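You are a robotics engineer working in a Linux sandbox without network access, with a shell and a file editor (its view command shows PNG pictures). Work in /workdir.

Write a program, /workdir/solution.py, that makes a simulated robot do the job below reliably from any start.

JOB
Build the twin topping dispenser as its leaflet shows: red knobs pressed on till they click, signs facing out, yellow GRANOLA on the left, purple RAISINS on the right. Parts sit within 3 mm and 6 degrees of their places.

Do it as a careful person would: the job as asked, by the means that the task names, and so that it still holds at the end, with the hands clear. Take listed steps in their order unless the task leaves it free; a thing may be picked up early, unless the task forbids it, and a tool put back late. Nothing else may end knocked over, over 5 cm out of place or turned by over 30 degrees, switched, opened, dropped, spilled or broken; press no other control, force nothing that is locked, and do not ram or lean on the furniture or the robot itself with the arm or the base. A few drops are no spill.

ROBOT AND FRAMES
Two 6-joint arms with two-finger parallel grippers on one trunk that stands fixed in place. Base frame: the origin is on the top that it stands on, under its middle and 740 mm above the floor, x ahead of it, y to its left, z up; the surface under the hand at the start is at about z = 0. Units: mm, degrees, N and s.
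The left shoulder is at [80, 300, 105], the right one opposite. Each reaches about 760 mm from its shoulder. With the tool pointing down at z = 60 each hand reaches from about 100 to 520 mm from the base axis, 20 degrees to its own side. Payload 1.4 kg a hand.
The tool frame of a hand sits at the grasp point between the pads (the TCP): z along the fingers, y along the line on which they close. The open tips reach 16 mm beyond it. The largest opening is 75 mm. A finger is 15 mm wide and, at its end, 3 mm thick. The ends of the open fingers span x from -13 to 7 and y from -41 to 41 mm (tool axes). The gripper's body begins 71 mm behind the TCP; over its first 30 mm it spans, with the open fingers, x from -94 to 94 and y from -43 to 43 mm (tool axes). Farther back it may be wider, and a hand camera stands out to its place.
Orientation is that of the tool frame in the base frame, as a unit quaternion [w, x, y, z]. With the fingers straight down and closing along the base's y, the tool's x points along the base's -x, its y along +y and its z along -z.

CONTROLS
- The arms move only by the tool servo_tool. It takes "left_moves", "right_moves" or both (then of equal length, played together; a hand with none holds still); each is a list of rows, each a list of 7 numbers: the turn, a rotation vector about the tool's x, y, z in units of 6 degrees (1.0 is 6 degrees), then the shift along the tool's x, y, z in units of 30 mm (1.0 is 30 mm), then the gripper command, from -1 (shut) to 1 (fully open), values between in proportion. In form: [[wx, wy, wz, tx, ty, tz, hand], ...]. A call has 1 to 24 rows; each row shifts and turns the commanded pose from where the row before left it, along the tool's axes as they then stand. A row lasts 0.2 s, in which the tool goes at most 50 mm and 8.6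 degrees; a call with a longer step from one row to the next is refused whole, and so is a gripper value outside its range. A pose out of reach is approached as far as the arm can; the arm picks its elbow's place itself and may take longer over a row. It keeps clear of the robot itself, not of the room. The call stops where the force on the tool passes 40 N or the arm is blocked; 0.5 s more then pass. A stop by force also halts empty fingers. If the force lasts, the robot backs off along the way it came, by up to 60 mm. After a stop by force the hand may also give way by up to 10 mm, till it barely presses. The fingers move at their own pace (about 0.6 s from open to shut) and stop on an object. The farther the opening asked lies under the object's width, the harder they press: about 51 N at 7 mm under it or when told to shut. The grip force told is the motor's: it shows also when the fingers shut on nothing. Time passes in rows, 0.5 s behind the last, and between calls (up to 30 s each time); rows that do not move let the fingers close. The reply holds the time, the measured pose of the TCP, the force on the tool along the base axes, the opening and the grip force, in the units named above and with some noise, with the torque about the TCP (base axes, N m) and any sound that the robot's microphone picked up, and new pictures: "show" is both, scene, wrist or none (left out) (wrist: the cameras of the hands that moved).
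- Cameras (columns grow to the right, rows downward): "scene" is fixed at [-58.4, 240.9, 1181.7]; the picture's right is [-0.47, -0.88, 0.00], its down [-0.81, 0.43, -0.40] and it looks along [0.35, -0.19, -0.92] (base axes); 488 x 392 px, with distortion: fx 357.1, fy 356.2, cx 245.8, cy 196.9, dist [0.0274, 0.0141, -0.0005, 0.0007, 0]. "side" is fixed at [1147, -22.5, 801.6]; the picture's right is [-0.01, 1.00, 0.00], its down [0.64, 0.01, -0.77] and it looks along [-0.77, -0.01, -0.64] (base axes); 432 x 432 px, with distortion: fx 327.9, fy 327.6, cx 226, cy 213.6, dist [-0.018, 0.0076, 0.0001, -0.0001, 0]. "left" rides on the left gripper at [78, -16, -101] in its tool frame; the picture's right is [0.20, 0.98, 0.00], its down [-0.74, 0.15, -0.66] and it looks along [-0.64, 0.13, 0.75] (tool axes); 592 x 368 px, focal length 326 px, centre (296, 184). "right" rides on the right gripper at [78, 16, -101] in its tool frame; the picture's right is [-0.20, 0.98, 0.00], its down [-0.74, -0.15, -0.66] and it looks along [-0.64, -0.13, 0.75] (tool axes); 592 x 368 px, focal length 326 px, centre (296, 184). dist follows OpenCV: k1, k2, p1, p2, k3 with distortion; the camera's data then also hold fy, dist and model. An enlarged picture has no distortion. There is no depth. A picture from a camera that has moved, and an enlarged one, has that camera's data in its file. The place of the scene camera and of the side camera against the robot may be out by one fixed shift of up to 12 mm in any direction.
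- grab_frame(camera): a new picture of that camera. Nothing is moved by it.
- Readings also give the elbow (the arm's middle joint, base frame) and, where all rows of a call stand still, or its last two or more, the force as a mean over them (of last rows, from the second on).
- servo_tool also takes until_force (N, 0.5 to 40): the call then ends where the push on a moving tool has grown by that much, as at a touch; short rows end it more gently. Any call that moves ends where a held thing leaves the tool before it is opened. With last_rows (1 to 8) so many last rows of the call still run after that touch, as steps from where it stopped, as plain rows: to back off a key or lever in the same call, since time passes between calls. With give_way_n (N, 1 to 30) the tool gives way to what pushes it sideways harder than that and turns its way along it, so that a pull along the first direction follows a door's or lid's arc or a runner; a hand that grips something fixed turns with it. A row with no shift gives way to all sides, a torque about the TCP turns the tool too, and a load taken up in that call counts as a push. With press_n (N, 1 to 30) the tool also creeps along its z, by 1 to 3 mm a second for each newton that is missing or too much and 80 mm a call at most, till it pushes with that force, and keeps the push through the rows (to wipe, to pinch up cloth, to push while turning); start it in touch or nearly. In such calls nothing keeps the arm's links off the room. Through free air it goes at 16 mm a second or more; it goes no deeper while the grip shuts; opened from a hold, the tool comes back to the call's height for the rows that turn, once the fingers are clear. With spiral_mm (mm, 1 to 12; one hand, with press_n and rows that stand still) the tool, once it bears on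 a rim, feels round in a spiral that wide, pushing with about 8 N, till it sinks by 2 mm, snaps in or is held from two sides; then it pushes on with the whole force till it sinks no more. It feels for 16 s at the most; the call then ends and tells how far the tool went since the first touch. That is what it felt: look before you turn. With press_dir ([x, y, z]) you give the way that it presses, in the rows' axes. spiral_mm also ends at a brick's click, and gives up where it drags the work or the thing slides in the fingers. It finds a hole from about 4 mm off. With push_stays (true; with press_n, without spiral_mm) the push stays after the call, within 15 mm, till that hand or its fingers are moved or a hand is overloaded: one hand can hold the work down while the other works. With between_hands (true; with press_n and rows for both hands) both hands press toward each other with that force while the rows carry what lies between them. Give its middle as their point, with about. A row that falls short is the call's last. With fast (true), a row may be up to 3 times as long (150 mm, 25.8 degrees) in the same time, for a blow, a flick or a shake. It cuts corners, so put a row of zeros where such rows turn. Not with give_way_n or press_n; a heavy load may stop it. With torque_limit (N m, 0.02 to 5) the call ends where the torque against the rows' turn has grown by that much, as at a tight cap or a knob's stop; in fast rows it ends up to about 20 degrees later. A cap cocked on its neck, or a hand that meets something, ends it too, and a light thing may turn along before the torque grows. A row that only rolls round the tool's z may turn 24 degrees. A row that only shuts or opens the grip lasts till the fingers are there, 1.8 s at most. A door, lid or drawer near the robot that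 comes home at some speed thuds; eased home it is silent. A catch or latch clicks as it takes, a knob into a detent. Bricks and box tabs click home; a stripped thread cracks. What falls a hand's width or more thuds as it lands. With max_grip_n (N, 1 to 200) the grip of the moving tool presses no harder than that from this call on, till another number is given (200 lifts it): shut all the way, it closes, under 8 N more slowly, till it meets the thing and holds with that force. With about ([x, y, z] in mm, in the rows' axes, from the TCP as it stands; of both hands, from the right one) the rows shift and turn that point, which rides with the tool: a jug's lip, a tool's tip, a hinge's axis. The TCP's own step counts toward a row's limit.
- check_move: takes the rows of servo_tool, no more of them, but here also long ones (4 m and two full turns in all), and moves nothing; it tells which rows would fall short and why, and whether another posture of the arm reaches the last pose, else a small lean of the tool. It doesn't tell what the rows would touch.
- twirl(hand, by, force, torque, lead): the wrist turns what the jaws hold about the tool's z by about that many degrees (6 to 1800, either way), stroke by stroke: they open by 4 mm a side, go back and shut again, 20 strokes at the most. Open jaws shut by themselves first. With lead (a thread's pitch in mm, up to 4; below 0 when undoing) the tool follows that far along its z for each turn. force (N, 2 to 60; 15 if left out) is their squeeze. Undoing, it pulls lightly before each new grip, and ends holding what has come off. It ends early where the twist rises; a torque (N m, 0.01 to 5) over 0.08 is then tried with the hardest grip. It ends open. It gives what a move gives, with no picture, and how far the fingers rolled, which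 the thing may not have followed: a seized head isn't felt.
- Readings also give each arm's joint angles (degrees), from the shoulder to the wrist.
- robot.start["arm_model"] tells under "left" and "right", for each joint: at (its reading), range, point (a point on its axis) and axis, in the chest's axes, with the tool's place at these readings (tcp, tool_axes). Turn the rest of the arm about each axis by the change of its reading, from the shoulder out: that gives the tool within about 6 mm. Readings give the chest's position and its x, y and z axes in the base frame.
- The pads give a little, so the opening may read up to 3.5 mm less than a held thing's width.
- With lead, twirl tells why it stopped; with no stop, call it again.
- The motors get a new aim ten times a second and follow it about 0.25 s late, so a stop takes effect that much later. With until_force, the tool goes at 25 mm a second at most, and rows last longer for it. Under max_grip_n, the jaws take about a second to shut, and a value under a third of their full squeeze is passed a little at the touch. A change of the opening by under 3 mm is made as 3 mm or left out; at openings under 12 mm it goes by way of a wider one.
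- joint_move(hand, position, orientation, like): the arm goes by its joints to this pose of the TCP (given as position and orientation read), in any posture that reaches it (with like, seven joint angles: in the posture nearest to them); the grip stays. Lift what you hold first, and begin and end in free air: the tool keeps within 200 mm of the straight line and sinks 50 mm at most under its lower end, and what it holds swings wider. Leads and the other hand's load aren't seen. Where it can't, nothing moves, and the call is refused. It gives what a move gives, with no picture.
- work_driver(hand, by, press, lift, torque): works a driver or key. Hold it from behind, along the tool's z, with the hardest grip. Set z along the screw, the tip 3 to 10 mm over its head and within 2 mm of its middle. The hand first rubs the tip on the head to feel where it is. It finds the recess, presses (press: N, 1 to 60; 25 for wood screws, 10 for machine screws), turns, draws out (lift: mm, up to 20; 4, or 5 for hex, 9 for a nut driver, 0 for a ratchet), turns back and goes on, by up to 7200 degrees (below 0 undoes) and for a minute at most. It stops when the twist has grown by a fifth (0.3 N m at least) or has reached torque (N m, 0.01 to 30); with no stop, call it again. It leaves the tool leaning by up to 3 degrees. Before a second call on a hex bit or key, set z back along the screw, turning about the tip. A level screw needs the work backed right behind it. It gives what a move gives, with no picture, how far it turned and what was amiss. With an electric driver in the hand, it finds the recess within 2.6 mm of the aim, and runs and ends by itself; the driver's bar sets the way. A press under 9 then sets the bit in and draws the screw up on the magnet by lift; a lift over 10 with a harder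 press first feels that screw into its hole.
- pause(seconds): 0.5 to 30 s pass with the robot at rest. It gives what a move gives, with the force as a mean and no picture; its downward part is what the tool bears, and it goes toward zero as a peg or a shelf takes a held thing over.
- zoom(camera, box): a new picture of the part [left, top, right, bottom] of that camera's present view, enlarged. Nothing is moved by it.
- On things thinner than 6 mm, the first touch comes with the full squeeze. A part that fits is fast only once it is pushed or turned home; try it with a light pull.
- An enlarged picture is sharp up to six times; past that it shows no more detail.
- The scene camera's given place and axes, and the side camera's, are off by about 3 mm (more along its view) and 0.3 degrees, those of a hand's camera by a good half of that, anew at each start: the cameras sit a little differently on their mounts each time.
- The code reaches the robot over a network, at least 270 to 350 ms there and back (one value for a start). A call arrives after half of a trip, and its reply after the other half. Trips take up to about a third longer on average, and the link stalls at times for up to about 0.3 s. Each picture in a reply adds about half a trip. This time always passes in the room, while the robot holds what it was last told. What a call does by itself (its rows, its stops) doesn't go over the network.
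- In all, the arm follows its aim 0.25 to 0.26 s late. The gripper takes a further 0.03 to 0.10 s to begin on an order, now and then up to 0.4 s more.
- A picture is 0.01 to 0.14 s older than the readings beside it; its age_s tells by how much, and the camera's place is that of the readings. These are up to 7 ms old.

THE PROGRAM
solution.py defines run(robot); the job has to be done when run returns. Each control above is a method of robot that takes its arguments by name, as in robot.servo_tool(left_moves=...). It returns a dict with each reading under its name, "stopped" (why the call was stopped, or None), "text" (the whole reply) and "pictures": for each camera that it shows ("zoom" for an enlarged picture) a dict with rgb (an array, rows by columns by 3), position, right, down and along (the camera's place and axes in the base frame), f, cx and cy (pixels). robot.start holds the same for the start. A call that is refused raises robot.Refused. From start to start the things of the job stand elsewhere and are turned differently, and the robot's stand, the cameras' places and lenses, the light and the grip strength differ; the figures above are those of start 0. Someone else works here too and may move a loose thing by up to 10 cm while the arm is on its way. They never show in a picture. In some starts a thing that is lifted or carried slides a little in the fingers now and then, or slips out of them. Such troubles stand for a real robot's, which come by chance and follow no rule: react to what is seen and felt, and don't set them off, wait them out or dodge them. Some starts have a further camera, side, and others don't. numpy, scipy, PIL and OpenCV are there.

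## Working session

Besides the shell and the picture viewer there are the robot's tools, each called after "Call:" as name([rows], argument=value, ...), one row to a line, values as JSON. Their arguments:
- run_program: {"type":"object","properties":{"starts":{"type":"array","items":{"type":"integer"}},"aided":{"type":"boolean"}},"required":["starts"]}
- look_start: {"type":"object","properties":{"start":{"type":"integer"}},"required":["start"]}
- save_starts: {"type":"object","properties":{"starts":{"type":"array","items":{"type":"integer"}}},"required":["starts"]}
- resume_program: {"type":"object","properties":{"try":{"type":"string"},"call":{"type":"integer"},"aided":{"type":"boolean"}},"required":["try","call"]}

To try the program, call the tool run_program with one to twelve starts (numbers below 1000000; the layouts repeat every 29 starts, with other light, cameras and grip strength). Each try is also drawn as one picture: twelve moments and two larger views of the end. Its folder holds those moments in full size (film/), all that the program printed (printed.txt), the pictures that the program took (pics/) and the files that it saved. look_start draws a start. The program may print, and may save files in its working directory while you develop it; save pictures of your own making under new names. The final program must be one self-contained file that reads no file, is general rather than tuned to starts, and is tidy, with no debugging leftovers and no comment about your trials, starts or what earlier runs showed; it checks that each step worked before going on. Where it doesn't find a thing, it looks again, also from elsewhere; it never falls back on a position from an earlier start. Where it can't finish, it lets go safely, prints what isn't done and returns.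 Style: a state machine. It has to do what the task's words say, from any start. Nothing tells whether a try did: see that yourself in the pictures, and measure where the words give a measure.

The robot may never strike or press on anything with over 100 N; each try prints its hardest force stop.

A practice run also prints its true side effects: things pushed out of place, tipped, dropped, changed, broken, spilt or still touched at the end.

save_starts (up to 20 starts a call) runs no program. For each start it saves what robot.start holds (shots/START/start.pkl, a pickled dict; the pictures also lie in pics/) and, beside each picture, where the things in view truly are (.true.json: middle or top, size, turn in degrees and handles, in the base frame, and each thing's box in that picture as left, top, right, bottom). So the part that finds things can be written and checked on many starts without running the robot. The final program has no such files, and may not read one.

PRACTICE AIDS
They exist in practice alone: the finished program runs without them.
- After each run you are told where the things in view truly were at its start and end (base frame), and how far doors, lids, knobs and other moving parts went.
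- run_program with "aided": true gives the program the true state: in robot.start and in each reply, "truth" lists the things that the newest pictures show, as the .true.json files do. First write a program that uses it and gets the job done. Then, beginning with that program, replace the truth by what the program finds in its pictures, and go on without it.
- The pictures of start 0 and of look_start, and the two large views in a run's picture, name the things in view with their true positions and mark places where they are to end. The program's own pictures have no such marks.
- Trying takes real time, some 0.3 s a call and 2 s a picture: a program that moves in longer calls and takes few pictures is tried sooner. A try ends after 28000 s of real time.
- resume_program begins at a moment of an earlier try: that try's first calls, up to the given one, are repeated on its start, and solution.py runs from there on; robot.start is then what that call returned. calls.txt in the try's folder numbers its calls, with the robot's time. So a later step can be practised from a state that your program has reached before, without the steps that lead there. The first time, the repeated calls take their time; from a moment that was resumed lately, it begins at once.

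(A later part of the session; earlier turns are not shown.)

```bash
cd /workdir; cat src/h_plan.py
```

```text
# ---------------------------------------------------------------- room, routes and holds

ROOMY = 45.0
CLUTTER_HEIGHT = 170.0
STAND_OFF = 28.0
LIFT = np.array(downward((20, 10, 5)), float)
VIA_POSTURES = np.array([(-10, 85, 60), (-15, 68, 55), (-25, 55, 45), (10, 55, 55), (-45, 92, 75)], float)


def ball_gaps(balls, others):
    """For each ball, the gap to the nearest of the other balls."""
    a, b = balls[..., :3], others[..., :3]
    square = (a ** 2).sum(-1)[..., None] - 2 * a @ np.swapaxes(b, -1, -2) + (b ** 2).sum(-1)[..., None, :]
    return (np.sqrt(np.maximum(square, 0)) - others[..., None, :, 3]).min(-1) - balls[..., 3]


def thing_gaps(balls, things):
    """For each ball, the gap to the nearest of the things, up to ROOMY."""
    rows = balls.reshape(-1, 4)
    gap, size = np.full(len(rows), ROOMY), (rows[:, :3] ** 2).sum(1)
    for thing in things:
        middle = thing.middle
        near = np.flatnonzero(size - 2 * rows[:, :3] @ middle + middle @ middle < (thing.shape.radius + ROOMY + rows[:, 3]) ** 2)
        if len(near):
            distance = thing.shape.distance(apply(inv(thing.pose), rows[near, :3]))
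            gap[near] = np.minimum(gap[near], distance - rows[near, 3])
    return gap.reshape(balls.shape[:-1])


def skin_balls(shape):
    return np.c_[shape.skin, np.zeros(len(shape.skin))]


def backward(tools, out=Z):
    """The direction in which an open hand comes away from a hold."""
    return unit(out - tools[..., :3, 2])


def lifted(q, via, share):
    """Postures with the shoulder, elbow and wrist bent by a share toward those of a via."""
    return q + share * np.isin(range(6), (1, 2, 3)) * (np.r_[0, via, 0, 0] - q)


def spare(width, letting_go=False):
    """The opening with which a hand comes to or leaves a thing of this width."""
    return np.clip(width + (9 if letting_go else 18), NARROWEST, WIDEST)


class Chart:
    """Where the scene camera has seen bare table, and where something unknown of up to CLUTTER_HEIGHT."""

    LOW, CELL, SIZE = np.array([-400.0, -1200.0]), 4.0, (400, 600)
    UNSEEN, BARE, TAKEN = range(3)

    def __init__(self, camera):
        self.camera, self.cells = camera, np.full(self.SIZE, self.UNSEEN, np.uint8)
        self.measure()

    def measure(self):
        self.distances = [self.CELL * cv2.distanceTransform(np.uint8(free), cv2.DIST_L2, 3).clip(0, 999)
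                          for free in (self.cells != self.TAKEN, self.cells == self.BARE)]

    def update(self, view, things):
        """What the robot hides in this view stays as it was."""
        own = np.zeros(view.sight.shape, np.uint8)
        for thing in things:
            outline = view.project(apply(thing.pose, thing.shape.hull))[0]
            cv2.fillConvexPoly(own, cv2.convexHull(outline.round().astype(np.int32)), 1)
        own, robot = cv2.dilate(own, np.ones((13, 13))), cv2.dilate(np.uint8(view.sight < 9999), np.ones((21, 21)))
        known = robot | own
        levels = cv2.GaussianBlur(view.levels(), (0, 0), 1.0)
        slope = np.hypot(cv2.Sobel(levels, -1, 1, 0), cv2.Sobel(levels, -1, 0, 1)).max(2) / 8
        marks, _ = ndimage.label((slope > max(2.2, 7 * view.grain())) & (known == 0))
        busy = cv2.dilate(np.uint8((np.bincount(marks.ravel()) > 25)[marks] & (marks > 0)), np.ones((7, 7)))
        areas, _ = ndimage.label((busy | known) == 0)
        rim = cv2.dilate(own, np.ones((5, 5))) > own
        touching = np.bincount(areas[rim], minlength=areas.max() + 1) > 20
        blobs, _ = ndimage.label(~(touching[areas] & (areas > 0)) & (known == 0))
        hugging = np.bincount(blobs[rim], minlength=blobs.max() + 1)
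        free = (np.bincount(blobs.ravel()) < 300 + 14 * hugging)[blobs] | (blobs == 0)
        seen = np.uint8(np.where(robot, self.UNSEEN, np.where(free, self.BARE, self.TAKEN)))
        grid = np.dstack([np.moveaxis(np.indices(self.SIZE), 0, -1) * self.CELL + self.LOW, np.zeros(self.SIZE)])
        cells = cv2.remap(seen, np.float32(view.project(grid)[0]), None, cv2.INTER_NEAREST, borderValue=self.TAKEN)
        self.cells = np.where(cells == self.UNSEEN, self.cells, cells)
        self.measure()

    def gaps(self, balls, wary=False):
        """For each ball, how far it is at least from unknown things and, if wary, from table that was never seen."""
        eye = self.camera.pose[:3, 3]
        scale = eye[2] / np.maximum(eye[2] - balls[..., 2], 100)
        shadow = eye[:2] + (balls[..., :2] - eye[:2]) * scale[..., None]
        i, j = np.moveaxis(np.clip((shadow - self.LOW) / self.CELL + 0.5, 0, np.subtract(self.SIZE, 1)).astype(int), -1, 0)
        aside = self.distances[wary][i, j] / scale
        if not wary:
            aside = np.maximum(aside, 130 - np.hypot(balls[..., 0] - 60, np.abs(balls[..., 1]) - 300))
        return np.maximum(aside, balls[..., 2] - CLUTTER_HEIGHT) - balls[..., 3]


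class Bench:
    """What stands on the table, and how much room that leaves to the arms."""

    def __init__(self, rig):
        self.rig, self.kinds, self.things = rig, make_kinds(), []
        self.random = np.random.default_rng(0)
        self.taboo, self.chart, self.lost, self.busy = [], Chart(rig.cameras["scene"]), [], np.zeros((0, 3))

    def all(self, name):
        return [t for t in self.things if t.kind.name == name]

    @property
    def stand(self):
        return self.all("stand")[0]

    def body_gaps(self, arm, balls):
        """For each posture, the gap between the arm and the rest of the robot, leaving out the other arm."""
        hand, links = balls[..., :-LINK_COUNT:2, :], balls[..., -LINK_COUNT:, :]
        return np.min([ball_gaps(hand, KEEP_OUT).min(-1), ball_gaps(hand, links[..., :len(LINK_BALLS[1]), :]).min(-1) + 3,
                       ball_gaps(links, MAST).min(-1) + 10], axis=0)

    def room(self, arm, q):
        """For each posture, the least gap around the arm and its load as things now stand."""
        balls = arm.balls(q, arm.opening if arm.load is None else arm.gap)
        other = self.rig.arms[OTHER[arm.name]]
        if arm.load is not None:
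            balls = np.concatenate([carry(arm.frames(q)[..., 6, :, :] @ arm.load.local, skin_balls(arm.load.shape)), balls], -2)
        gaps = np.minimum(thing_gaps(balls, [t for t in self.things if t is not arm.load]), balls[..., 2] - balls[..., 3])
        gaps = np.minimum(gaps, np.maximum(self.chart.gaps(balls) + 15, 12))
        neighbour = ball_gaps(balls[..., ::2, :], other.balls(other.q, other.gap)[::2]).min(-1) - 15
        return np.min([gaps.min(-1), self.body_gaps(arm, balls), neighbour], axis=0)

    def shortfall(self, arm, corners, ends, margin):
        """By how much a way misses the margin, which may shrink toward the ends to the room that is there."""
        q = np.vstack([corners[0], paced(arm, corners, 20)])
        if leeway(q).min() < min(leeway(q[[0, -1]]).min(), 2) - 0.5:
            return np.inf
        way = np.cumsum(np.r_[0, np.linalg.norm(np.diff(arm.reading_at(q)[:, :3, 3], axis=0), axis=1)])
        need = np.minimum(np.minimum(ends[0] + margin / 200 * way, ends[1] + margin / 200 * (way[-1] - way)) - 2, margin)
        return (need - self.room(arm, q)).max()

    def escape(self, arm, start, swing):
        """Grow a tree of small steps out of a tight spot till the way up, and outward by swing degrees, is free."""
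        nodes, parents, needs, tried = [start], [0], [min(self.room(arm, start[None])[0] - 1.5, 14)], np.zeros(1)
        for _ in range(40):
            q = np.array(nodes)
            above = lifted(q, VIA_POSTURES[2], 1)
            above[:, 0] = np.clip(above[:, 0] + swing * SIDE[arm.name], -140, 140)
            worth = np.linalg.norm(q - above, axis=1) - 2 * np.array(needs) + 6 * tried + self.random.normal(0, 2, len(q))
            chosen = np.argsort(worth)[:8]
            k = chosen[0]
            if self.shortfall(arm, [q[k], above[k]], (needs[k] + 2, ROOMY), 14) <= 0:
                corners = [above[k]]
                while k:
                    corners.append(q[k])
                    k = parents[k]
                return corners[::-1]
            tried[chosen] += 1
            source = np.repeat(chosen, 10)
            step = self.random.normal(0, (1.6, 1.6, 2, 3.5, 3.5, 5), (len(source), 6)) + 2 * unit(above - q)[source]
            rooms = self.room(arm, q[source] + np.multiply.outer((0.5, 1), step))
            good = np.flatnonzero((rooms.min(0) > np.array(needs)[source]) & (leeway(q[source] + step) > 1.5))
            nodes += list(q[source[good]] + step[good])
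            parents += list(source[good])
            needs += [min(max(needs[source[i]], rooms[1, i] - 5), 14) for i in good]
            tried = np.pad(tried, (0, len(good)))
        return []

    def arch(self, arm, start, goal, margin):
        """The corners of the shortest way over the via postures that keeps the margin, or None."""
        ends = self.room(arm, np.array([start, goal]))
        routes = [[start, goal]]
        for via, a, b in itertools.product(VIA_POSTURES, (0, 0.3, 0.6, 1), (0, 0.3, 0.6, 1)):
            routes += [[start, *(lifted(q, via, share) for q, share in ((start, a), (goal, b)) if share), goal]] * bool(a + b)
        routes.sort(key=lambda corners: np.linalg.norm(np.diff(corners, axis=0), axis=1).sum())
        return next((corners[1:] for corners in routes if self.shortfall(arm, corners, ends, margin) <= 0), None)

    def route(self, arm, goal):
        """Corners in joint space that lead the arm to the goal with room to spare."""
        corners = self.arch(arm, arm.goal, goal, 26)
        for swing in (0, 40):
            if not corners:
                up, down = ([q, *self.escape(arm, q, swing)] for q in (arm.goal, goal))
                middle = self.arch(arm, up[-1], down[-1], 11)
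                corners = middle and up[1:] + middle + down[-2::-1]
        if not corners:
            raise Setback(f"the {arm.name} arm finds no free way")
        return corners

    def viewpoints(self, arm, point, near, far):
        """Postures from which the arm's camera has the point in its picture beyond the fingers, and its places."""
        q = self.random.uniform((-120, -60, 30, -20, -75, -110), (120, 75, 160, 88, 75, 110), (12000, 6))
        cameras = arm.frames(q)[:, 6] @ arm.camera.local
        eyes = cameras[:, :3, 3].copy()
        along, distance = unit(point - eyes), np.linalg.norm(point - eyes, axis=1)
        right = unit(cross(cameras[:, :3, 1], along))
        cameras[:, :3, :3] = np.stack([right, cross(along, right), along], -1)
        aims = np.array([turn(X, -15) @ turn(Y, a) for a in (-22, -11, 0, 11, 22)])
        q = arm.solve(cameras @ aims[np.arange(len(q)) % len(aims)] @ inv(arm.camera.local))
        good = (leeway(q) > 6) & (distance > near) & (distance < far) & (along[:, 2] < -0.05) & (eyes[:, 2] > 70)
        return q[good], eyes[good]

    def exposure(self, eye, points, balls, but):
        """How many of the points neither the things nor the balls hide from an eye."""
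        points = points[~shadowed(eye, points, balls)]
        for thing in self.things:
            if thing is not but and len(points) and shadowed(eye, points, np.r_[thing.middle, thing.shape.radius][None]).any():
                points = points[~thing.shape.hides(*(apply(inv(thing.pose), p) for p in (eye, points)))]
        return len(points)

    def vantage(self, arm, points, near, far, liking, postures=None):
        """The cost of the best posture from which the arm's camera sees the points, and that posture. Liking rates
        the lines of sight; the other arm is to be left room for its postures."""
        other, point = self.rig.arms[OTHER[arm.name]], points.mean(0)
        busy = other.balls(np.array([other.goal] if postures is None else postures), other.gap)
        q, eyes = self.viewpoints(arm, point, near, far)
        frame, eye = point + 40 * np.vstack([np.eye(3), -np.eye(3)]), arm.camera.pose[:3, 3]
        covered = any(f.shape.hides(apply(inv(f.pose), eye), apply(inv(f.pose), frame)).any() for f in arm.fingers)
        if postures is not None and self.rig.sees(arm.name, frame) > 0.9 and not covered:
            q, eyes = np.vstack([q, arm.goal]), np.vstack([eyes, eye])
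        way = np.linalg.norm(q - arm.goal, axis=1)
        cost = np.linalg.norm(eyes - point, axis=1) / far - liking(unit(eyes - point)) + np.minimum(way / 40, 0.6) + way / 400 \
            + np.maximum(150 - SIDE[arm.name] * eyes[:, 1], 0) / 200 * (postures is not None)
        index = np.argsort(cost)[:500]
        index = index[ball_gaps(arm.balls(q[index], arm.gap)[:, ::3], busy.reshape(-1, 4)[::3]).min(1, initial=999) > 75][:200]
        index = index[self.room(arm, q[index]) > 30][:60]
        blockers = np.vstack([busy[-1], FURNITURE])
        costs = [cost[k] - 4 * self.exposure(eyes[k], points, blockers, other.load) / len(points) for k in index]
        return (min(costs), q[index[np.argmin(costs)]]) if costs else (np.inf, arm.goal)

    def base_of(self, kind, station):
        return next((base for base in self.all(kind.base) if base.station == station is not None), None)

    def seat(self, kind, station):
        """Where a part belongs, following the part that it sits on."""
        place, base = self.stand.pose @ shift(STATIONS[station], 0, 0), self.base_of(kind, station)
        if base is None:
            return place @ kind.seat
        own = base.kind.twin(base.pose, place @ base.kind.seat) @ inv(base.kind.seat)
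        step = (apply(own, kind.seat[:3, 3]) - apply(place, kind.seat[:3, 3])) * ((0.5, 0.5, 1) if kind.name == "cover" else 1)
        yaw = 0 if base.kind.name == "wheel" else yaw_of(inv(place) @ own)
        at = apply(place, kind.seat[:3, 3]) + step
        seat = place @ turn(Z, yaw) @ kind.seat
        return moved(seat, at - seat[:3, 3])

    @contextlib.contextmanager
    def supposing(self, thing, station):
        """For a while, take a part to be in its seat."""
        local, thing.pose = thing.local, self.seat(thing.kind, station)
        try:
            yield
        finally:
            thing.local = local

    def free_spots(self, thing, count=7):
        """Spots on the table, far apart, with room for the thing and a hand."""
        grid = np.array([(x, y, 25, 0) for x in range(100, 561, 20) for y in range(-640, 641, 20)], float)
        others = [t for t in self.things if t is not thing]
        size = 0.8 * thing.shape.radius + norm(thing.shape.middle[:2])
        gap = np.min([thing_gaps(grid + (0, 0, 0, size), others), ball_gaps(grid, FURNITURE) - size - 25,
                      self.chart.gaps(grid, wary=True) - size - 10], axis=0)
        spots = []
        worth = np.where(gap > min(12, gap.max() - 1), gap, -999)
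        worth -= np.maximum(200 - np.linalg.norm(grid[:, None, :2] - self.busy[:, :2], axis=2).min(1, initial=999), 0)
        while len(spots) < count and worth.max() > -500:
            middle = 1 if len(spots) < 4 else 0.1
            spots.append(grid[np.argmax(worth - middle * 0.25 * np.abs(grid[:, 1]) - 0.1 * np.abs(grid[:, 0] - 300)), :2])
            worth[np.linalg.norm(grid[:, :2] - spots[-1], axis=1) < 90] = -999
        return spots


class Site:
    """A place where a thing may be taken or left. For each arm and hold it tells the cost, and the twin pose of the
    thing and the way that suit best."""

    def __init__(self, bench, thing, holds, pose=None, station=None, ways=None):
        kind = thing.kind
        self.bench, self.thing, self.station = bench, thing, station
        self.others = [t for t in bench.things if t is not thing]
        self.pose = pose if station is None else bench.seat(kind, station)
        self.own_ways = ways is None and station is not None
        self.ways = ways = kind.ways if self.own_ways else LIFT if ways is None else ways
        if station is not None:
            ways = ways @ bench.stand.pose[:3, :3].T
        self.out = unit(ways[0, -3] - ways[0, -2])
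        self.lenience = 3.0 * (np.arange(len(holds)) == 0) * thing.carried
        poses, widths, costs = (np.array(c) for c in zip(*holds))
        twin, way, hold = np.indices((len(kind.symmetry), len(ways), len(holds))).reshape(3, -1)
        tools = self.pose @ kind.symmetry[twin] @ poses[hold]
        extra = 0.5 * costs[hold] + np.array([self.way_cost(w) for w in ways])[way]
        total = np.array([self.rate(arm, tools, widths[hold], ways[way], hold, extra) for arm in bench.rig.arms.values()])
        total = total.reshape(2, -1, len(holds))
        self.cost, best = total.min(1), total.argmin(1)
        self.twin, self.way = kind.symmetry[best // len(ways)], best % len(ways)

    def way_cost(self, way):
        """A high release costs a little; the load has to pass the loose things and start in free air."""
        if not self.own_ways:
            return 0.0
        balls = carry(np.array([moved(self.pose, o) for o in np.linspace(way[0], way[1], 5)]), skin_balls(self.thing.shape))
        loose = [t for t in self.others if t.parent is None and t is not self.bench.stand]
        gap = min(thing_gaps(balls, loose).min(), thing_gaps(balls[0], self.others).min() + 4,
                  ball_gaps(balls, FURNITURE).min())
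        return 0.08 * way[-1, 2] + 0.3 * max(norm(way[-1, :2]) - 2, 0) + (max(15 - gap, 0) / 8) ** 2 if gap > 4 else np.inf

    def rate(self, arm, tools, widths, ways, holds, extra):
        bench, held = self.bench, moved(tools, ways[:, -1])
        index = np.flatnonzero((tools[:, 2, 2] < 0.3) & np.isfinite(extra))
        index = index[leeway(arm.solve(held[index])) > 2]
        away, offsets = backward(tools[index], self.out), ways[index]
        stops = [moved(held[index], d * away) for d in (0, 12, STAND_OFF)] \
            + [moved(tools[index], offset) for offset in (offsets[:, 0], offsets[:, :2].mean(1), offsets[:, 1], offsets[:, -1])]
        q = arm.solve(np.stack(stops, 1))
        least = leeway(q).min(1)
        sight = apply(inv(arm.mount), (self.pose[:3, 3] - tools[index, :3, 3])[:, None] @ tools[index, :3, :3])[:, 0]
        cost = extra[index] + (np.maximum(16 - least, 0) / 9) ** 2 + (q[:, 0, 5] / 130) ** 2 + (q[:, 0, 4] / 110) ** 2 \
            + 2 * ramp(np.abs(sight[:, 1]) / sight[:, 2].clip(1), 0.4, 0.8) ** 2
        if self.own_ways and self.thing.kind.name == "knob":
            led = q[:, 0] + arm.bend(q[:, 0], self.pose[:3, 3]) @ bench.stand.pose[:3, :3] @ (26 * THRUST)
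            cost += (np.maximum(np.maximum(led - HIGH, LOW - led).max(1), 0) / 7) ** 2
        for failed in (posture for who, posture in bench.taboo if who is arm):
            cost += 6 * np.exp(-((q - failed) ** 2).sum(-1).min(1) / 15 ** 2)
        opening = np.where(np.arange(len(stops)) < 3, spare(widths[index], self.station is not None)[:, None],
                           np.where(widths[index] > 0, widths[index], NARROWEST)[:, None])
        keep = least > 2
        for part in (slice(0, 1), slice(1, None)):
            if part.start:
                keep &= best_few(np.where(keep, cost, np.inf), holds[index], 6)
            index, q, cost, opening = index[keep], q[keep], cost[keep], opening[keep]
            balls = arm.balls(q[:, part], opening[:, part])
            slack = np.minimum(balls[..., 3], 12) / 2
            gap = (thing_gaps(balls, self.others) - slack).min((1, 2), initial=99)
            gap = np.minimum(gap, bench.body_gaps(arm, balls).min(1) - 3)
            floor = (balls[..., 2] - balls[..., 3] - slack).min((1, 2), initial=99)
            own = balls[:, :3 - part.start, :-LINK_COUNT]
            local = apply(inv(self.pose), own[..., :3] - ways[index, -1, None, None])
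            fits = (self.thing.shape.distance(local) - own[..., 3]).min((1, 2), initial=99) > 0.7
            cost += 0.7 * (np.maximum(8 - gap, 0) / 5) ** 2 + 4 * ramp(-bench.chart.gaps(balls).min((1, 2), initial=99), -8, 30)
            lenience = self.lenience[holds[index]]
            keep = (gap + lenience > 0.5) & (floor + lenience > -0.5) & (fits | (lenience > 0))
        total = np.full(len(tools), np.inf)
        total[index[keep]] = cost[keep]
        return total


def best_few(cost, groups, count):
    """Which costs are among the lowest few of their group."""
    order = np.lexsort((cost, groups))
    rank = np.arange(len(order)) - np.searchsorted(groups[order], groups[order])
    return (rank < count)[np.argsort(order)]


class Move:
    """One arm takes a thing with one hold at one site and leaves it at another."""

    def __init__(self, cost, source, target, side, number, holds):
        self.cost, self.thing, self.target = cost, target.thing, target
        self.arm = list(target.bench.rig.arms.values())[side]
        self.hold, self.width = holds[number][:2]
        self.twin = target.twin[side, number]
        self.way = target.ways[target.way[side, number]]
        if target.own_ways:
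            self.twin = self.thing.kind.lean @ self.twin
        if source is not None:
            self.hold, self.twin = source.twin[side, number] @ self.hold, self.twin @ inv(source.twin[side, number])


RELAY_COST = 4.0


def plan_push(bench, thing, short):
    """The move in which a hand pushes a pan home by its tab."""
    holds, start = pushes((0, thing.shape.lower[1], 14), 8), -short - 6
    way = np.array([(0, start, 20), (0, start, 0), (0, start / 2, 0), (0, 0, 0)])
    site = Site(bench, thing, holds, station=thing.station, ways=way[None])
    return Move(site.cost.min(), None, site, *np.unravel_index(site.cost.argmin(), site.cost.shape), holds)


def attitudes_down():
    return np.array([around @ turn(Y, 180 - lean) @ roll for lean in range(5, 78, 12)
                     for around in turns(Z, 18) for roll in turns(Z, 12)])


def plan_drop(bench, arm):
    """A tool pose in which the load, however it hangs, is as upright as may be and just above a free spot."""
    load, attitudes = arm.load, attitudes_down()
    hang = attitudes @ load.local
    bottom = carry(hang, skin_balls(load.shape))[..., 2].min(1)
    hand = carry(attitudes, arm.hand_balls(arm.gap + 12))
    lowest = np.minimum((hand[..., 2] - hand[..., 3]).min(1) - 2, bottom)
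    middles = hang[:, :2, :3] @ load.shape.middle + hang[:, :2, 3]
    tools = np.concatenate([moved(attitudes, np.c_[spot - middles, 2 - lowest]) for spot in bench.free_spots(load)])
    cost = np.resize(0.3 * (bottom - lowest) - 10 * hang[:, 2, 2], len(tools))
    q = arm.solve(np.stack([tools, moved(tools, STAND_OFF * Z)], 1))
    order = np.argsort(cost)
    order = order[leeway(q[order]).min(1) > 5][:300]
    order = order[bench.room(arm, q[order, 1]) > 12]
    if not len(order):
        raise Setback(f"there is no place for the {load.kind.name}")
    return tools[order[0]]


def plan_brace(bench, arm, station, busy):
    """Tool poses, fingertips and forces with which an arm can hold the stand down clear of the busy balls, the best first."""
    spots = np.array([(x, y, 85) for x in (-116, 0, 116) for y in (-22, 10, 42)] + [(x, -68, 9) for x in (-120, 0, 120)], float)
    worth = (1 - 0.55 * ramp(np.abs(spots[:, 0] - 1.5 * STATIONS[station]), 0, 230)) * (1 - 0.3 * ramp(spots[:, 1], 0, 50))
    attitudes = attitudes_down()
    fingers = carry(attitudes, arm.hand_balls(0.0)[:2 * len(FINGER_BALLS)])
    lowest = fingers[np.arange(len(fingers)), np.argmin(fingers[..., 2] - fingers[..., 3], axis=1)]
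    spot, attitude = np.indices((len(spots), len(attitudes))).reshape(2, -1)
    tips = apply(bench.stand.pose, spots)[spot]
    tools = moved(attitudes[attitude], tips - lowest[attitude, :3] + lowest[attitude, 3:] * Z)
    q = arm.solve(np.stack([moved(tools, 9 * Z), moved(tools, STAND_OFF * Z)], 1))
    index = np.flatnonzero(leeway(q).min(1) > 4)
    bend = -arm.bend(q[index, 0], tips[index])[..., 2]
    force = np.minimum(22 / np.abs(bend).max(1), 25)
    led = q[index, 0] + 1.4 * force[:, None] * bend
    cost = (np.maximum(10 - leeway(led), 0) / 6) ** 2 + (q[index, 0, 5] / 130) ** 2 - worth[spot[index]] * force / 4
    order = np.argsort(cost)
    order = order[(cost[order] < -0.5) & (leeway(led[order]) > 1)]
    for part in np.array_split(order, len(order) // 40 + 1):
        for postures in (led, q[index, 0], q[index, 1]):
            part = part[ball_gaps(arm.balls(postures[part], 0.0)[:, ::2], busy[::2]).min(1, initial=99) > 28]
        part = part[np.all(bench.room(arm, q[index[part]]) > (6.5, 10), axis=1)]
        if len(part):
            yield tools[index[part[0]]], tips[index[part[0]]], force[part[0]]


def plan_move(bench, thing, station, carrier=None, width=None, patience=6.0):
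    """The first move that brings the thing to its seat, by way of the table if it has to be taken anew.
    With no station, the move that puts it on a free spot."""
    holds = thing.kind.holds if carrier is None else [(inv(thing.local), width, 0.0)]
    source = Site(bench, thing, holds, thing.pose) if carrier is None else None
    taking = source.cost if source else np.array([[0 if arm is carrier else np.inf] for arm in bench.rig.arms.values()])

    def best_move(target, rest):
        total = taking + target.cost[:, :len(taking.T)] + rest
        return Move(total.min(), source, target, *np.unravel_index(total.argmin(), total.shape), holds)

    def spots():
        return [Site(bench, thing, holds, flat(x, y, yaw) @ rest) for x, y in bench.free_spots(thing)
                for rest in (thing.kind.rests if thing.tumbled else thing.kind.perches) for period in [thing.kind.period(rest)]
                for yaw in np.arange(0, period - 1, 45 if period > 180 else 30)]

    if station is None:
        return min((best_move(site, 0) for site in spots()), key=lambda move: move.cost)
    seat = Site(bench, thing, holds, station=station)
    direct = best_move(seat, 0)
    penalty = RELAY_COST * (1 + thing.relays + (thing.kind.name in SIGNS))
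    if direct.cost < patience + penalty - RELAY_COST or np.isinf(taking).all():
        return direct
    if carrier is not None:
        holds = holds + thing.kind.holds
        seat = Site(bench, thing, holds, station=station)
    relays = spots()
    costs = np.array([site.cost.ravel() for site in relays])
    rest = (costs + seat.cost.ravel()).min(1) + penalty
    hops = np.array([(costs + row).min(1) for row in costs]) + penalty
    for _ in range(2):
        rest = np.minimum(rest, (hops + rest).min(1))
    return min([direct] + [best_move(site, value) for site, value in zip(relays, rest)], key=lambda move: move.cost)


def plan_rescue(bench):
    """A move for a sign or cover that the hoppers, once in their seats, would shut off from both hands; or None."""
    def cost(thing):
        return Site(bench, thing, thing.kind.holds, thing.pose).cost.min()

    hoppers, bench.busy = bench.all("hopper"), bench.stand.middle[None]
    for thing in [t for name in (*SIGNS, "cover") for t in bench.all(name) if t.parent is None and not t.relays]:
        with bench.supposing(hoppers[0], 0), bench.supposing(hoppers[-1], 1):
            later = cost(thing)
        if later > 2 * RELAY_COST:
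            move = plan_move(bench, thing, None)
            if move.cost < later - RELAY_COST:
                return move
    bench.busy = np.zeros((0, 3))
    return None


def plan_clearing(bench, plan, cost, thing, station):
    """A move that takes away the loose part which makes a plan cost so much, or None."""
    bench.busy = np.array([thing.middle, apply(bench.seat(thing.kind, station), thing.shape.middle)])
    options = []
    loose = [t for t in bench.things if t.parent is None or t.kind.name == "cover" and thing.parent is not None]
    for blocker in [t for t in loose if t is not thing and t.kind.holds and t.relays < 3]:
        if np.linalg.norm(bench.busy - blocker.middle, axis=1).min() < 150 + blocker.shape.radius:
            things, bench.things = bench.things, [t for t in bench.things if t is not blocker]
            eased, bench.things = plan().cost, things
            if eased + 2 * RELAY_COST < cost:
                move = plan_move(bench, blocker, None)
                options.append((eased + move.cost + 2 * RELAY_COST, move))
    total, move = min(options, key=lambda pair: pair[0], default=(np.inf, None))
    return move if total < cost else None
```

```bash
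cd /workdir; cat src/i_sight.py src/c_models.py
```

```text
# ---------------------------------------------------------------- finding things and keeping track of them

TABLE_LOW, TABLE_HIGH = np.array([-60.0, -840.0]), np.array([760.0, 840.0])
ON_TABLE = (0.05, 0.05, 2.5, 2.0, 2.0, 0.05)
SHIFTED = (0.05, 0.05, 7, 7, 7, 0.05)
IN_HAND = (1.2, 2.0, 1.2, 1.0, 0.5, 1.0)
SLID = (1.5, 14, 1.5, 4, 0.5, 5)
SEATED = (0.7, 0.7, 1.5, 1.0, 1.0, 1.0)
ASKEW = (4, 4, 4, 2, 2, 6)
FOUND, PRESENT, BEARING, PROOF = 0.72, 0.17, 0.23, 0.4


class Lost(Setback):
    def __init__(self, thing):
        super().__init__(f"the {thing.kind.name} isn't where it was")
        self.thing = thing


def table_points(step):
    """Points of the table that an arm can reach."""
    points = np.mgrid[TABLE_LOW[0]:TABLE_HIGH[0]:step, TABLE_LOW[1]:TABLE_HIGH[1]:step, 0:1].reshape(3, -1).T
    return points[np.hypot(points[:, 0] - 60, np.abs(points[:, 1]) - 300) < 730]


class Search:
    """Slides a shape's edges and colour over the table as one view shows it, block by block and level by level."""

    LEVEL, BLOCK, RIM = 15.0, 420.0, 270.0

    def __init__(self, view, cell):
        self.view, self.cell, self.layers, self.maps = view, cell, {}, {}
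        self.low = TABLE_LOW - self.RIM
        self.grid = np.moveaxis(np.mgrid[tuple(slice(a, b, cell) for a, b in zip(self.low, TABLE_HIGH + 2 * self.RIM))], 0, -1)

    def layer(self, level, channel):
        """Edges of one direction, or one tint, as they would lie at the height of a level."""
        if level not in self.maps:
            pixels, depth = self.view.project(np.dstack([self.grid, np.full(self.grid.shape[:2], level * self.LEVEL)]))
            pixels = np.where(depth[..., None] > 20, pixels, -9).clip(-9, 9999).round().astype(np.int16)
            blocked = cv2.remap(self.view.sight, pixels, None, cv2.INTER_NEAREST) < depth
            self.maps[level] = np.where(blocked[..., None], np.int16(-9), pixels)
        if (level, channel) not in self.layers:
            if isinstance(channel, str):
                colours = cv2.remap(cv2.blur(self.view.rgb, (3, 3)), self.maps[level], None, cv2.INTER_NEAREST)
                layer = 100 * self.view.likeness(colours, channel) * (self.maps[level][..., 0] >= 0)
            else:
                image = self.view.edge_maps(3 if self.cell < 4 else 5)[channel]
                layer = cv2.remap(image.view(np.uint8), self.maps[level], None, cv2.INTER_NEAREST).view(np.int8)
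            self.layers[level, channel] = layer.astype(np.int8)
        return self.layers[level, channel]

    def tally(self, points, channels, count):
        """The mean over the points of their layers, for each shift of them within a block."""
        eye = self.view.camera.pose[:3, 3]
        levels = np.round(points[:, 2] / self.LEVEL).astype(int)
        slid = eye + (points - eye) * ((eye[2] - levels * self.LEVEL) / (eye[2] - points[:, 2]))[:, None]
        cells = np.round((slid[:, :2] - self.low) / self.cell).astype(int) - count // 2
        total = np.zeros((count, count), np.int16)
        for (i, j), level, channel in zip(cells.clip(0, np.array(self.grid.shape[:2]) - count).tolist(), levels.tolist(), channels):
            total += self.layer(level, channel)[i:i + count, j:j + count]
        return total / np.float32(100 * len(points))

    def candidates(self, kind, rests):
        """Likely poses, the best first."""
        shape, view, found = kind.shape, self.view, []
        size = min(self.BLOCK, 0.4 * view.camera.pose[2, 3])
        count = int(size / self.cell) + 2
        middles = np.unique((table_points(40)[view.shows(table_points(40)), :2] - TABLE_LOW) // size, axis=0)
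        for (x, y), rest in itertools.product(TABLE_LOW + (middles + 0.5) * size, rests):
            period = kind.period(rest)
            yaws = np.linspace(0, period, int(np.radians(period) * shape.radius / (2.0 * self.cell)) + 1, endpoint=False)
            best, best_yaw = np.full((count, count), -1, np.float32), np.zeros((count, count))
            for yaw in yaws if period > 20 else [0]:
                node = Node(flat(x, y, yaw) @ rest, shape=shape)
                index = facing_edges(view, node, shape.radius * view.f / (9 * norm(view.camera.pose[:3, 3] - (x, y, 0))))
                eye = apply(inv(node.pose), view.camera.pose[:3, 3])
                index = index[~shape.hides(eye, shape.points[index] + 0.3 * shape.out[index])]
                if len(index) < 8:
                    continue
                points, _, normal, _ = edge_geometry(view, node, index[np.argsort(shape.rank[index])[:90]])
                inside, around = apply(node.pose, shape.inner[:14]), view.surroundings(node)
                variety = min(0.4 + 4 * np.linalg.eigvalsh(normal.T @ normal / len(normal))[0], 1)
                score = variety * self.tally(points, direction_bins(normal).tolist(), count) \
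                    + 0.35 * (self.tally(inside, [shape.tint] * 14, count) - self.tally(around, [shape.tint] * 14, count))
                best_yaw[score > best] = yaw
                best = np.maximum(best, score)
            peaks = (best == ndimage.maximum_filter(best, int(shape.radius / self.cell / 2) + 3)) & (best > 0.15)
            found += [(best[i, j], flat(x + (i - count // 2) * self.cell, y + (j - count // 2) * self.cell, best_yaw[i, j]) @ rest)
                      for i, j in np.argwhere(peaks)]
        return sorted(found, key=lambda pair: -pair[0])


class Sight:
    """Fits the things on the bench to what the cameras show."""

    def __init__(self, bench):
        self.bench, self.rig, self.belief = bench, bench.rig, bench.rig.belief
        self.views, self.overview, self.phantoms = [], None, []

    def hiders(self, but=None):
        return [t for t in self.bench.things if t is not but] + [f for arm in self.rig.arms.values() for f in arm.fingers]

    def middles(self):
        return np.array([t.middle for t in self.bench.things])

    def missing(self):
        return [name for name, count in STOCK.items() if len(self.bench.all(name)) < count]

    def trial(self, views, kind, pose, spread, about, but=None):
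        """Fit a thing of that kind near a pose, with the cameras as they are."""
        belief, node = Belief(), Node(pose, shape=kind.shape)
        belief.doubt(node, spread, about=about)
        fit = Fit(belief, views, [node], self.hiders(but))
        fit.align(views[0], [node])
        return node, fit.refine()

    def find(self, view):
        """Add what the view shows of the missing things. Those that were there before may have fallen over."""
        searches = {}
        for name in self.missing():
            kind = self.bench.kinds[name]
            if name == "rack":
                signs = [t for t in self.bench.things if t.kind.name in SIGNS and t.parent is None]
                poses = [(0.5, sign.pose @ shift(0, y, -4)) for sign in signs for y in (-26, 26)]
            else:
                cell = 6.0 if kind.shape.radius > 120 else 3.0
                fallen = kind.rests[1:] * any(t.kind is kind and t.proven for t in self.bench.lost)
                poses = searches.setdefault(cell, Search(view, cell)).candidates(kind, [kind.delivered, *fallen])
            rated = [self.rate(view, kind, *pair) for pair in [p for p in poses[:80] if self.plausible(view, kind, p[1])][:8]]
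            for worth, pose in sorted(rated, key=lambda pair: -pair[0]):
                worth *= 0.8 ** sum(norm(pose[:2, 3] - spot) < 30 for spot in self.phantoms)
                if worth > FOUND * kind.clarity ** 0.5 and name in self.missing() and self.plausible(view, kind, pose):
                    self.add(kind, pose)

    def add(self, kind, pose):
        """Put a thing on the bench; a lost one of its kind comes back with all that rides on it."""
        thing = next((t for t in self.bench.lost if t.kind is kind), None) or Thing(kind, pose)
        if thing in self.bench.lost:
            self.bench.lost.remove(thing)
            if kind.name == "stand":
                pose = min((pose @ look for look in kind.looks), key=lambda T: apart(T, thing.pose)[1])
            if kind.name in SIGNS and pose[2, 2] < 0.9:
                pose = min(pose, pose @ hinged(kind.shape.middle, Y, 180), key=lambda T: apart(T, thing.pose)[0])
        thing.ride_on(None, pose)
        thing.tumbled, thing.unread, thing.proven = pose[2, 2] < 0.9, kind.name in SIGNS, False
        self.bench.things.append(thing)
        self.unsettle(thing)

    def forget(self, thing):
        if thing in self.bench.things:
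            self.bench.things.remove(thing)
            self.bench.lost.append(thing)
            self.phantoms += [thing.pose[:2, 3]] * (not thing.proven)
        thing.station = None

    def rate(self, view, kind, score, pose, but=None):
        """How well a thing of that kind can be made to fit near a pose, in edges and colour, and the pose that does."""
        tries = [self.trial([view], kind, pose @ look, (0.05, 0.05, 3, 3, 3, 0.05), shift(pose[:3, 3]), but)
                 for look in kind.looks]
        node, fit = max(tries, key=lambda pair: pair[1].support[pair[0]])
        support = fit.support[node] * min(fit.seen[node] / max(20, 0.4 * kind.shape.radius), 1)
        tint = view.tint_of(node, self.hiders(but))
        return (score + support) * (0.3 + 0.7 * ramp(tint, 0.1, 0.6 if kind.shape.tint in HUES else 0.3)), node.pose

    def plausible(self, view, kind, pose):
        """The leaflet faces the robot, a part has table around it, and nothing lies within another thing."""
        if kind.name == "leaflet" and pose[:3, 1] @ pose[:3, 3] < 0:
            return False
        if kind.holds and view.share(view.surroundings(Node(pose, shape=kind.shape)), "grey", []) < 0.35:
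            return False
        balls, middle = carry(pose, skin_balls(kind.shape)), apply(pose, kind.shape.middle)
        others = [t for t in self.bench.things if not {kind.name, t.kind.name} <= {"rack", *SIGNS} and t.parent not in self.bench.lost]
        inside = [np.all(np.abs(apply(inv(t.pose), middle) - t.shape.middle) < (t.shape.upper - t.shape.lower) / 2)
                  for t in others if t.kind.name not in ("stand", "pan")]
        return not any(inside) and thing_gaps(balls, others).min() > -0.5 and ball_gaps(balls, self.rig.blockers(None)).min() > -25

    def fit(self, views):
        fit = Fit(self.belief, views, self.bench.things, self.hiders())
        for view in views:
            fit.align(view, self.bench.things)
        return fit.refine((10, 5, 3))

    def audit(self, view, thing):
        """The view's evidence for each way round that a thing on the table might be."""
        trials = [self.trial([view], thing.kind, thing.pose @ look, ON_TABLE, shift(thing.middle), thing)
                  for look in thing.kind.looks]
        return np.array([fit.evidence(node) for node, fit in trials])

    def lettering(self, view, sign):
        """Which face of a sign the view shows (-1 front, 1 back), and how much its middle differs from its plain top."""
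        face = np.sign(apply(inv(sign.pose), view.camera.pose[:3, 3])[1])
        bands = []
        for heights in ((15.5, 17, 18.5, 20), (27, 29, 31)):
            points = apply(sign.pose, np.array([(x, 2.3 * face, z) for x in np.arange(-18, 18.1, 0.75) for z in heights]))
            u, v = view.project(points[unhidden(view, points, self.hiders(sign))])[0].round().astype(int).T
            if len(u) < 0.5 * len(points):
                return face, None
            bands.append(view.levels()[v, u].mean(1))
        middle, top = (np.ptp(np.percentile(band, (12, 88))) for band in bands)
        return face, middle - top

    def doubts(self, thing):
        """The frame in which a thing may have moved, by how much it usually has, and by how much at worst."""
        if thing.parent is None:
            return shift(thing.pose[:3, 3]), ON_TABLE, SHIFTED
        if thing.carried:
            return thing.parent.pose @ shift(PAD), IN_HAND, SLID
        return shift(thing.middle), SEATED, ASKEW

    def unsettle(self, thing):
        about, usual, _ = self.doubts(thing)
        self.belief.doubt(thing, usual, about=about)

    def study(self, views, suspect=None):
        """Fit all things to the views. Gives the fit and, if the suspect rather seems to have been shifted or to be
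        the other way round, the change that this takes."""
        fit, change = self.fit(views), None
        if suspect is not None:
            about, _, worst = self.doubts(suspect)
            looks = suspect.kind.looks if suspect.parent is None else suspect.kind.misfits[:1 if suspect.carried else None]
            floor = -np.inf if suspect.station is None else self.bench.seat(suspect.kind, suspect.station)[2, 3] - 2
            best = 1.1 * fit.evidence(suspect) + 1.5
            for look in looks:
                node, trial = self.trial(views, suspect.kind, suspect.pose @ look, worst, about, suspect)
                if trial.evidence(node) > best and node.pose[2, 3] > floor:
                    way, angle = apart(node.pose, suspect.pose)
                    best, change = trial.evidence(node), inv(suspect.pose) @ node.pose if way > 1.5 or angle > 2 else None
        return fit, change

    def look(self, thing, arm, afar=False):
        """Look at a thing with an arm's camera and, if wanted or needed, with the others that see it."""
        for each in self.bench.things:
            about, usual, _ = self.doubts(each)
            self.belief.doubt(each, np.multiply(usual, 0.2 if usual is IN_HAND else 0.04), 1.0, about)
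        views = self.views = [self.rig.view(arm.name)]
        if not afar:
            fit, change = self.study(views, thing)
            if change is None and fit.evidence(thing) > 7:
                return self.conclude(fit, thing)
            fit.undo()
        points = apply(thing.pose, thing.shape.skin)
        frame = np.vstack([points, thing.middle + 48 * np.vstack([np.eye(3), -np.eye(3)])])
        shares = {c: self.rig.sees(c, points) for c in self.rig.cameras if c != arm.name}
        views += filter(None, [self.rig.view(c, frame) for c in sorted(shares, key=lambda c: -shares[c])[:2] if shares[c] > 0.3])
        fit, change = self.study(views, thing)
        if change is not None:
            fit.undo()
            thing.local = thing.local @ change
            self.unsettle(thing)
            fit = self.fit(views)
        return self.conclude(fit, thing)

    def conclude(self, fit, thing):
        """The thing and the stand have to be there. Other things that don't show where they should are to be proven anew."""
        for each, least in ((thing, 15), *((stand, 60) for stand in self.bench.all("stand"))):
            if fit.seen[each] > least and fit.support[each] < PRESENT * each.kind.clarity:
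                fit.undo()
                raise Lost(each)
        for each in fit.things:
            bears = each.station is not None and each.kind.name in BASES
            floor = BEARING if bears else PRESENT * (each.parent is None and each.kind.clarity == 1)
            each.proven &= each is thing or fit.seen[each] < 60 + 140 * bears or fit.support[each] >= floor
        return self.accept(fit)

    def accept(self, fit):
        """Take a fit to close views for good. It proves the things that it shows clearly."""
        fit.accept()
        for thing in fit.things:
            thing.proven |= fit.seen[thing] > 25 and fit.support[thing] > PROOF * thing.kind.clarity
        return fit

    def chart(self):
        self.bench.chart.update(self.overview, self.bench.things)

# ---------------------------------------------------------------- the things of the job
# In its own frame each stands as in the finished dispenser, with the front toward -y.

STATIONS = (-66.0, 66.0)
ALONG_Y = turn(X, 90)
BOTH_SIDES = (mirror(1), mirror(-1))


def corner_plates(shape, foot, tip, bevel, **how):
    """Eight bevelled plates that take the corners of a housing between them."""
    outline = [(30, foot), (32.5, foot), (32.5, tip), (32.2, tip), (30, bevel)]
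    at = how.pop("at", np.eye(4))
    for quarter, side in itertools.product(turns(Z, 4), BOTH_SIDES):
        shape.piece(prism(outline, 1, (18.8, 32.5)), at @ quarter @ side, **how)


def stand_shape():
    s = Shape("dark")
    s.box((-130, 130), (-78, 78), (0, 9))
    s.box((-130, 130), (52, 60), (9, 77))
    s.box((-130, 130), (-36, 60), (77, 85))
    for x in STATIONS:
        at = shift(x, 0, 0)
        s.lathe([(24, 85), (23.15, 85), (23.15, 77)], at)
        s.box((-36, 36), (36, 50), (9, 17.3), at=at)
        for side in BOTH_SIDES:
            s.piece(prism([(41.7, 50), (46.7, 50), (46.7, -62), (45.7, -62), (41.7, -50.5)], 2, (9, 15)), at @ side)
        corner_plates(s, 85, 108, 104.8, at=at)
    return s.finish()


def pan_shape():
    s, stretch = Shape("green"), (33.1, 47.6)
    s.box((-37.5, 37.5), (-52, 52), (0.1, 2.3), edges=False)
    s.ring([(4.9, 1), (6.4, 1), (6.9, 2.1), (6.9, 14.8), (6.3, 15.7), (5.4, 15.7), (4.9, 14.8)], 8, stretch)
    s.lathe([(0, 0), (5, 0), (6, 0.27), (6.73, 1), (7, 2), (7, 14.8), (6.84, 15.4), (6.4, 15.84), (5.8, 16), (5.2, 15.84),
             (4.76, 15.4), (4.6, 14.8), (4.6, 2.7), (0, 2.4)], None, 16, stretch)
    s.box((-13.6, 13.6), (-70.3, -54.4), (6, 21.5))
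    return s.finish()


def chute_shape():
    s = Shape("dark")
    s.lathe([(18.5, 0), (21.7, 0), (21.7, 27.6), (28.5, 27.6), (28.5, 38), (25.2, 38), (18.5, 27.5), (18.5, 0)])
    s.ring([(19.3, 0), (21.6, 0), (21.6, 27.6), (19.3, 27.6)])
    s.ring([(19.3, 27.6), (28.4, 27.6), (28.4, 38), (26.2, 38)])
    return s.finish()


def housing_shape():
    s = Shape("white")
    for half in turns(Z, 2):
        s.box((26, 29), (-29, 29), (0, 40), at=half)
        s.box((-5.5, 5.5), (26, 29), (0, 27.2), at=half)
        for side in BOTH_SIDES:
            s.piece(prism([(26, 0), (26, 40), (7.3, 40), (5.5, 36.8), (5.5, 0)], 1, (26, 29)), half @ side)
    return s.finish()


def wheel_shape():
    s = Shape("orange")
    s.lathe([(0, -31.5), (3.8, -31.5), (5, -30), (5, -24.6), (8.9, -24.6), (8.9, 24.6), (5, 24.6), (5, 51),
             (3.8, 52.5), (0, 52.5)], ALONG_Y)
    s.rod(8.9, (-24.6, 24.6), ALONG_Y)
    s.rod(5, (-30, 51), ALONG_Y, tinted=False)
    for sixth in turns(Y, 6):
        s.box((8.5, 22.9), (-22, 22), (-1, 1), at=sixth)
    return s.finish()


def knob_shape():
    s = Shape("red")
    s.lathe([(0, 0), (11.7, 0), (11.7, 16), (20.4, 16), (20.4, 27.3), (19, 29), (0, 29)])
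    s.rod(11.7, (0, 16))
    s.rod(20.2, (16, 27.3))
    s.rod(18.8, (27.3, 29))
    return s.finish()


def hopper_shape():
    s = Shape("clear")
    funnel = np.array([(a - d, b * (a - d), z) for a, z in ((29, 27.7), (48, 49.5)) for d in (0, 2.5) for b in (-1, 1)])
    for quarter in turns(Z, 4):
        s.box((45.5, 48), (-48, 45.5), (49.5, 106), at=quarter, clear=True)
        s.piece(funnel, quarter, clear=True)
        s.box((26.5, 29), (-29, 26.5), (7.8, 27.7), at=quarter, clear=True, tinted=False)
        s.box((29, 32.5), (-32.5, 29), (11.7, 16.2), at=quarter, tinted=False)
    corner_plates(s, 12, 0, 3, tinted=False)
    s.box((-30, 30), (-55.8, -48), (64.4, 67.4), tinted=False)
    for side in BOTH_SIDES:
        s.box((26.7, 30), (-54, -48), (67.4, 92.3), at=side, tinted=False)
        s.box((21.6, 30), (-55.8, -54), (67.4, 92.3), at=side, tinted=False)
    return s.finish()


def sign_shape(tint):
    s = Shape(tint)
    s.box((-25, 25), (-2, 2), (0, 36))
    return s.finish()


def cover_shape():
    s = Shape("dark")
    s.box((-48, 48), (-48, 48), (7, 10.2))
    s.box((-42.7, 42.7), (-42.7, 42.7), (0, 7))
    s.lathe([(12.7, 10.2), (11.7, 10.2), (11.7, 29), (10.4, 31), (0, 31)])
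    s.rod(11.7, (10.2, 29))
    return s.finish()


def rack_shape():
    s = Shape("dark")
    s.box((-34.5, 34.5), (-42, 42), (0, 3.6))
    for y, side in itertools.product((-26, 26), (1, -1)):
        rail = [(2.5, 3.6), (6.7, 3.6), (6.7, 13.2), (3.8, 13.2), (2.5, 11.3)]
        s.piece(prism(rail, 0, (-28.8, 28.8)), shift(0, y, 0) @ mirror(1, side))
    return s.finish()


def leaflet_shape():
    s = Shape("white")
    s.box((-210, 210), (0, 2), (0, 297), at=turn(X, -30))
    s.piece(prism([(8, 0), (210, 0), (130, 205)], 0, (-140, 140)), edges=False, tinted=False)
    return s.finish()


def finger_shape():
    """A finger, somewhat enlarged, as it hides things from the hand's camera."""
    s = Shape()
    tip = [(x, y, 17.5) for x in (-12, 9) for y in (-1.5, 6)]
    s.piece(np.array(tip + [(x, y, -60) for x in (-88, 12) for y in (-2, 32)], float))
    s.box((-100, 12), (-40, 32), (-72, -57))
    return s.finish()
```

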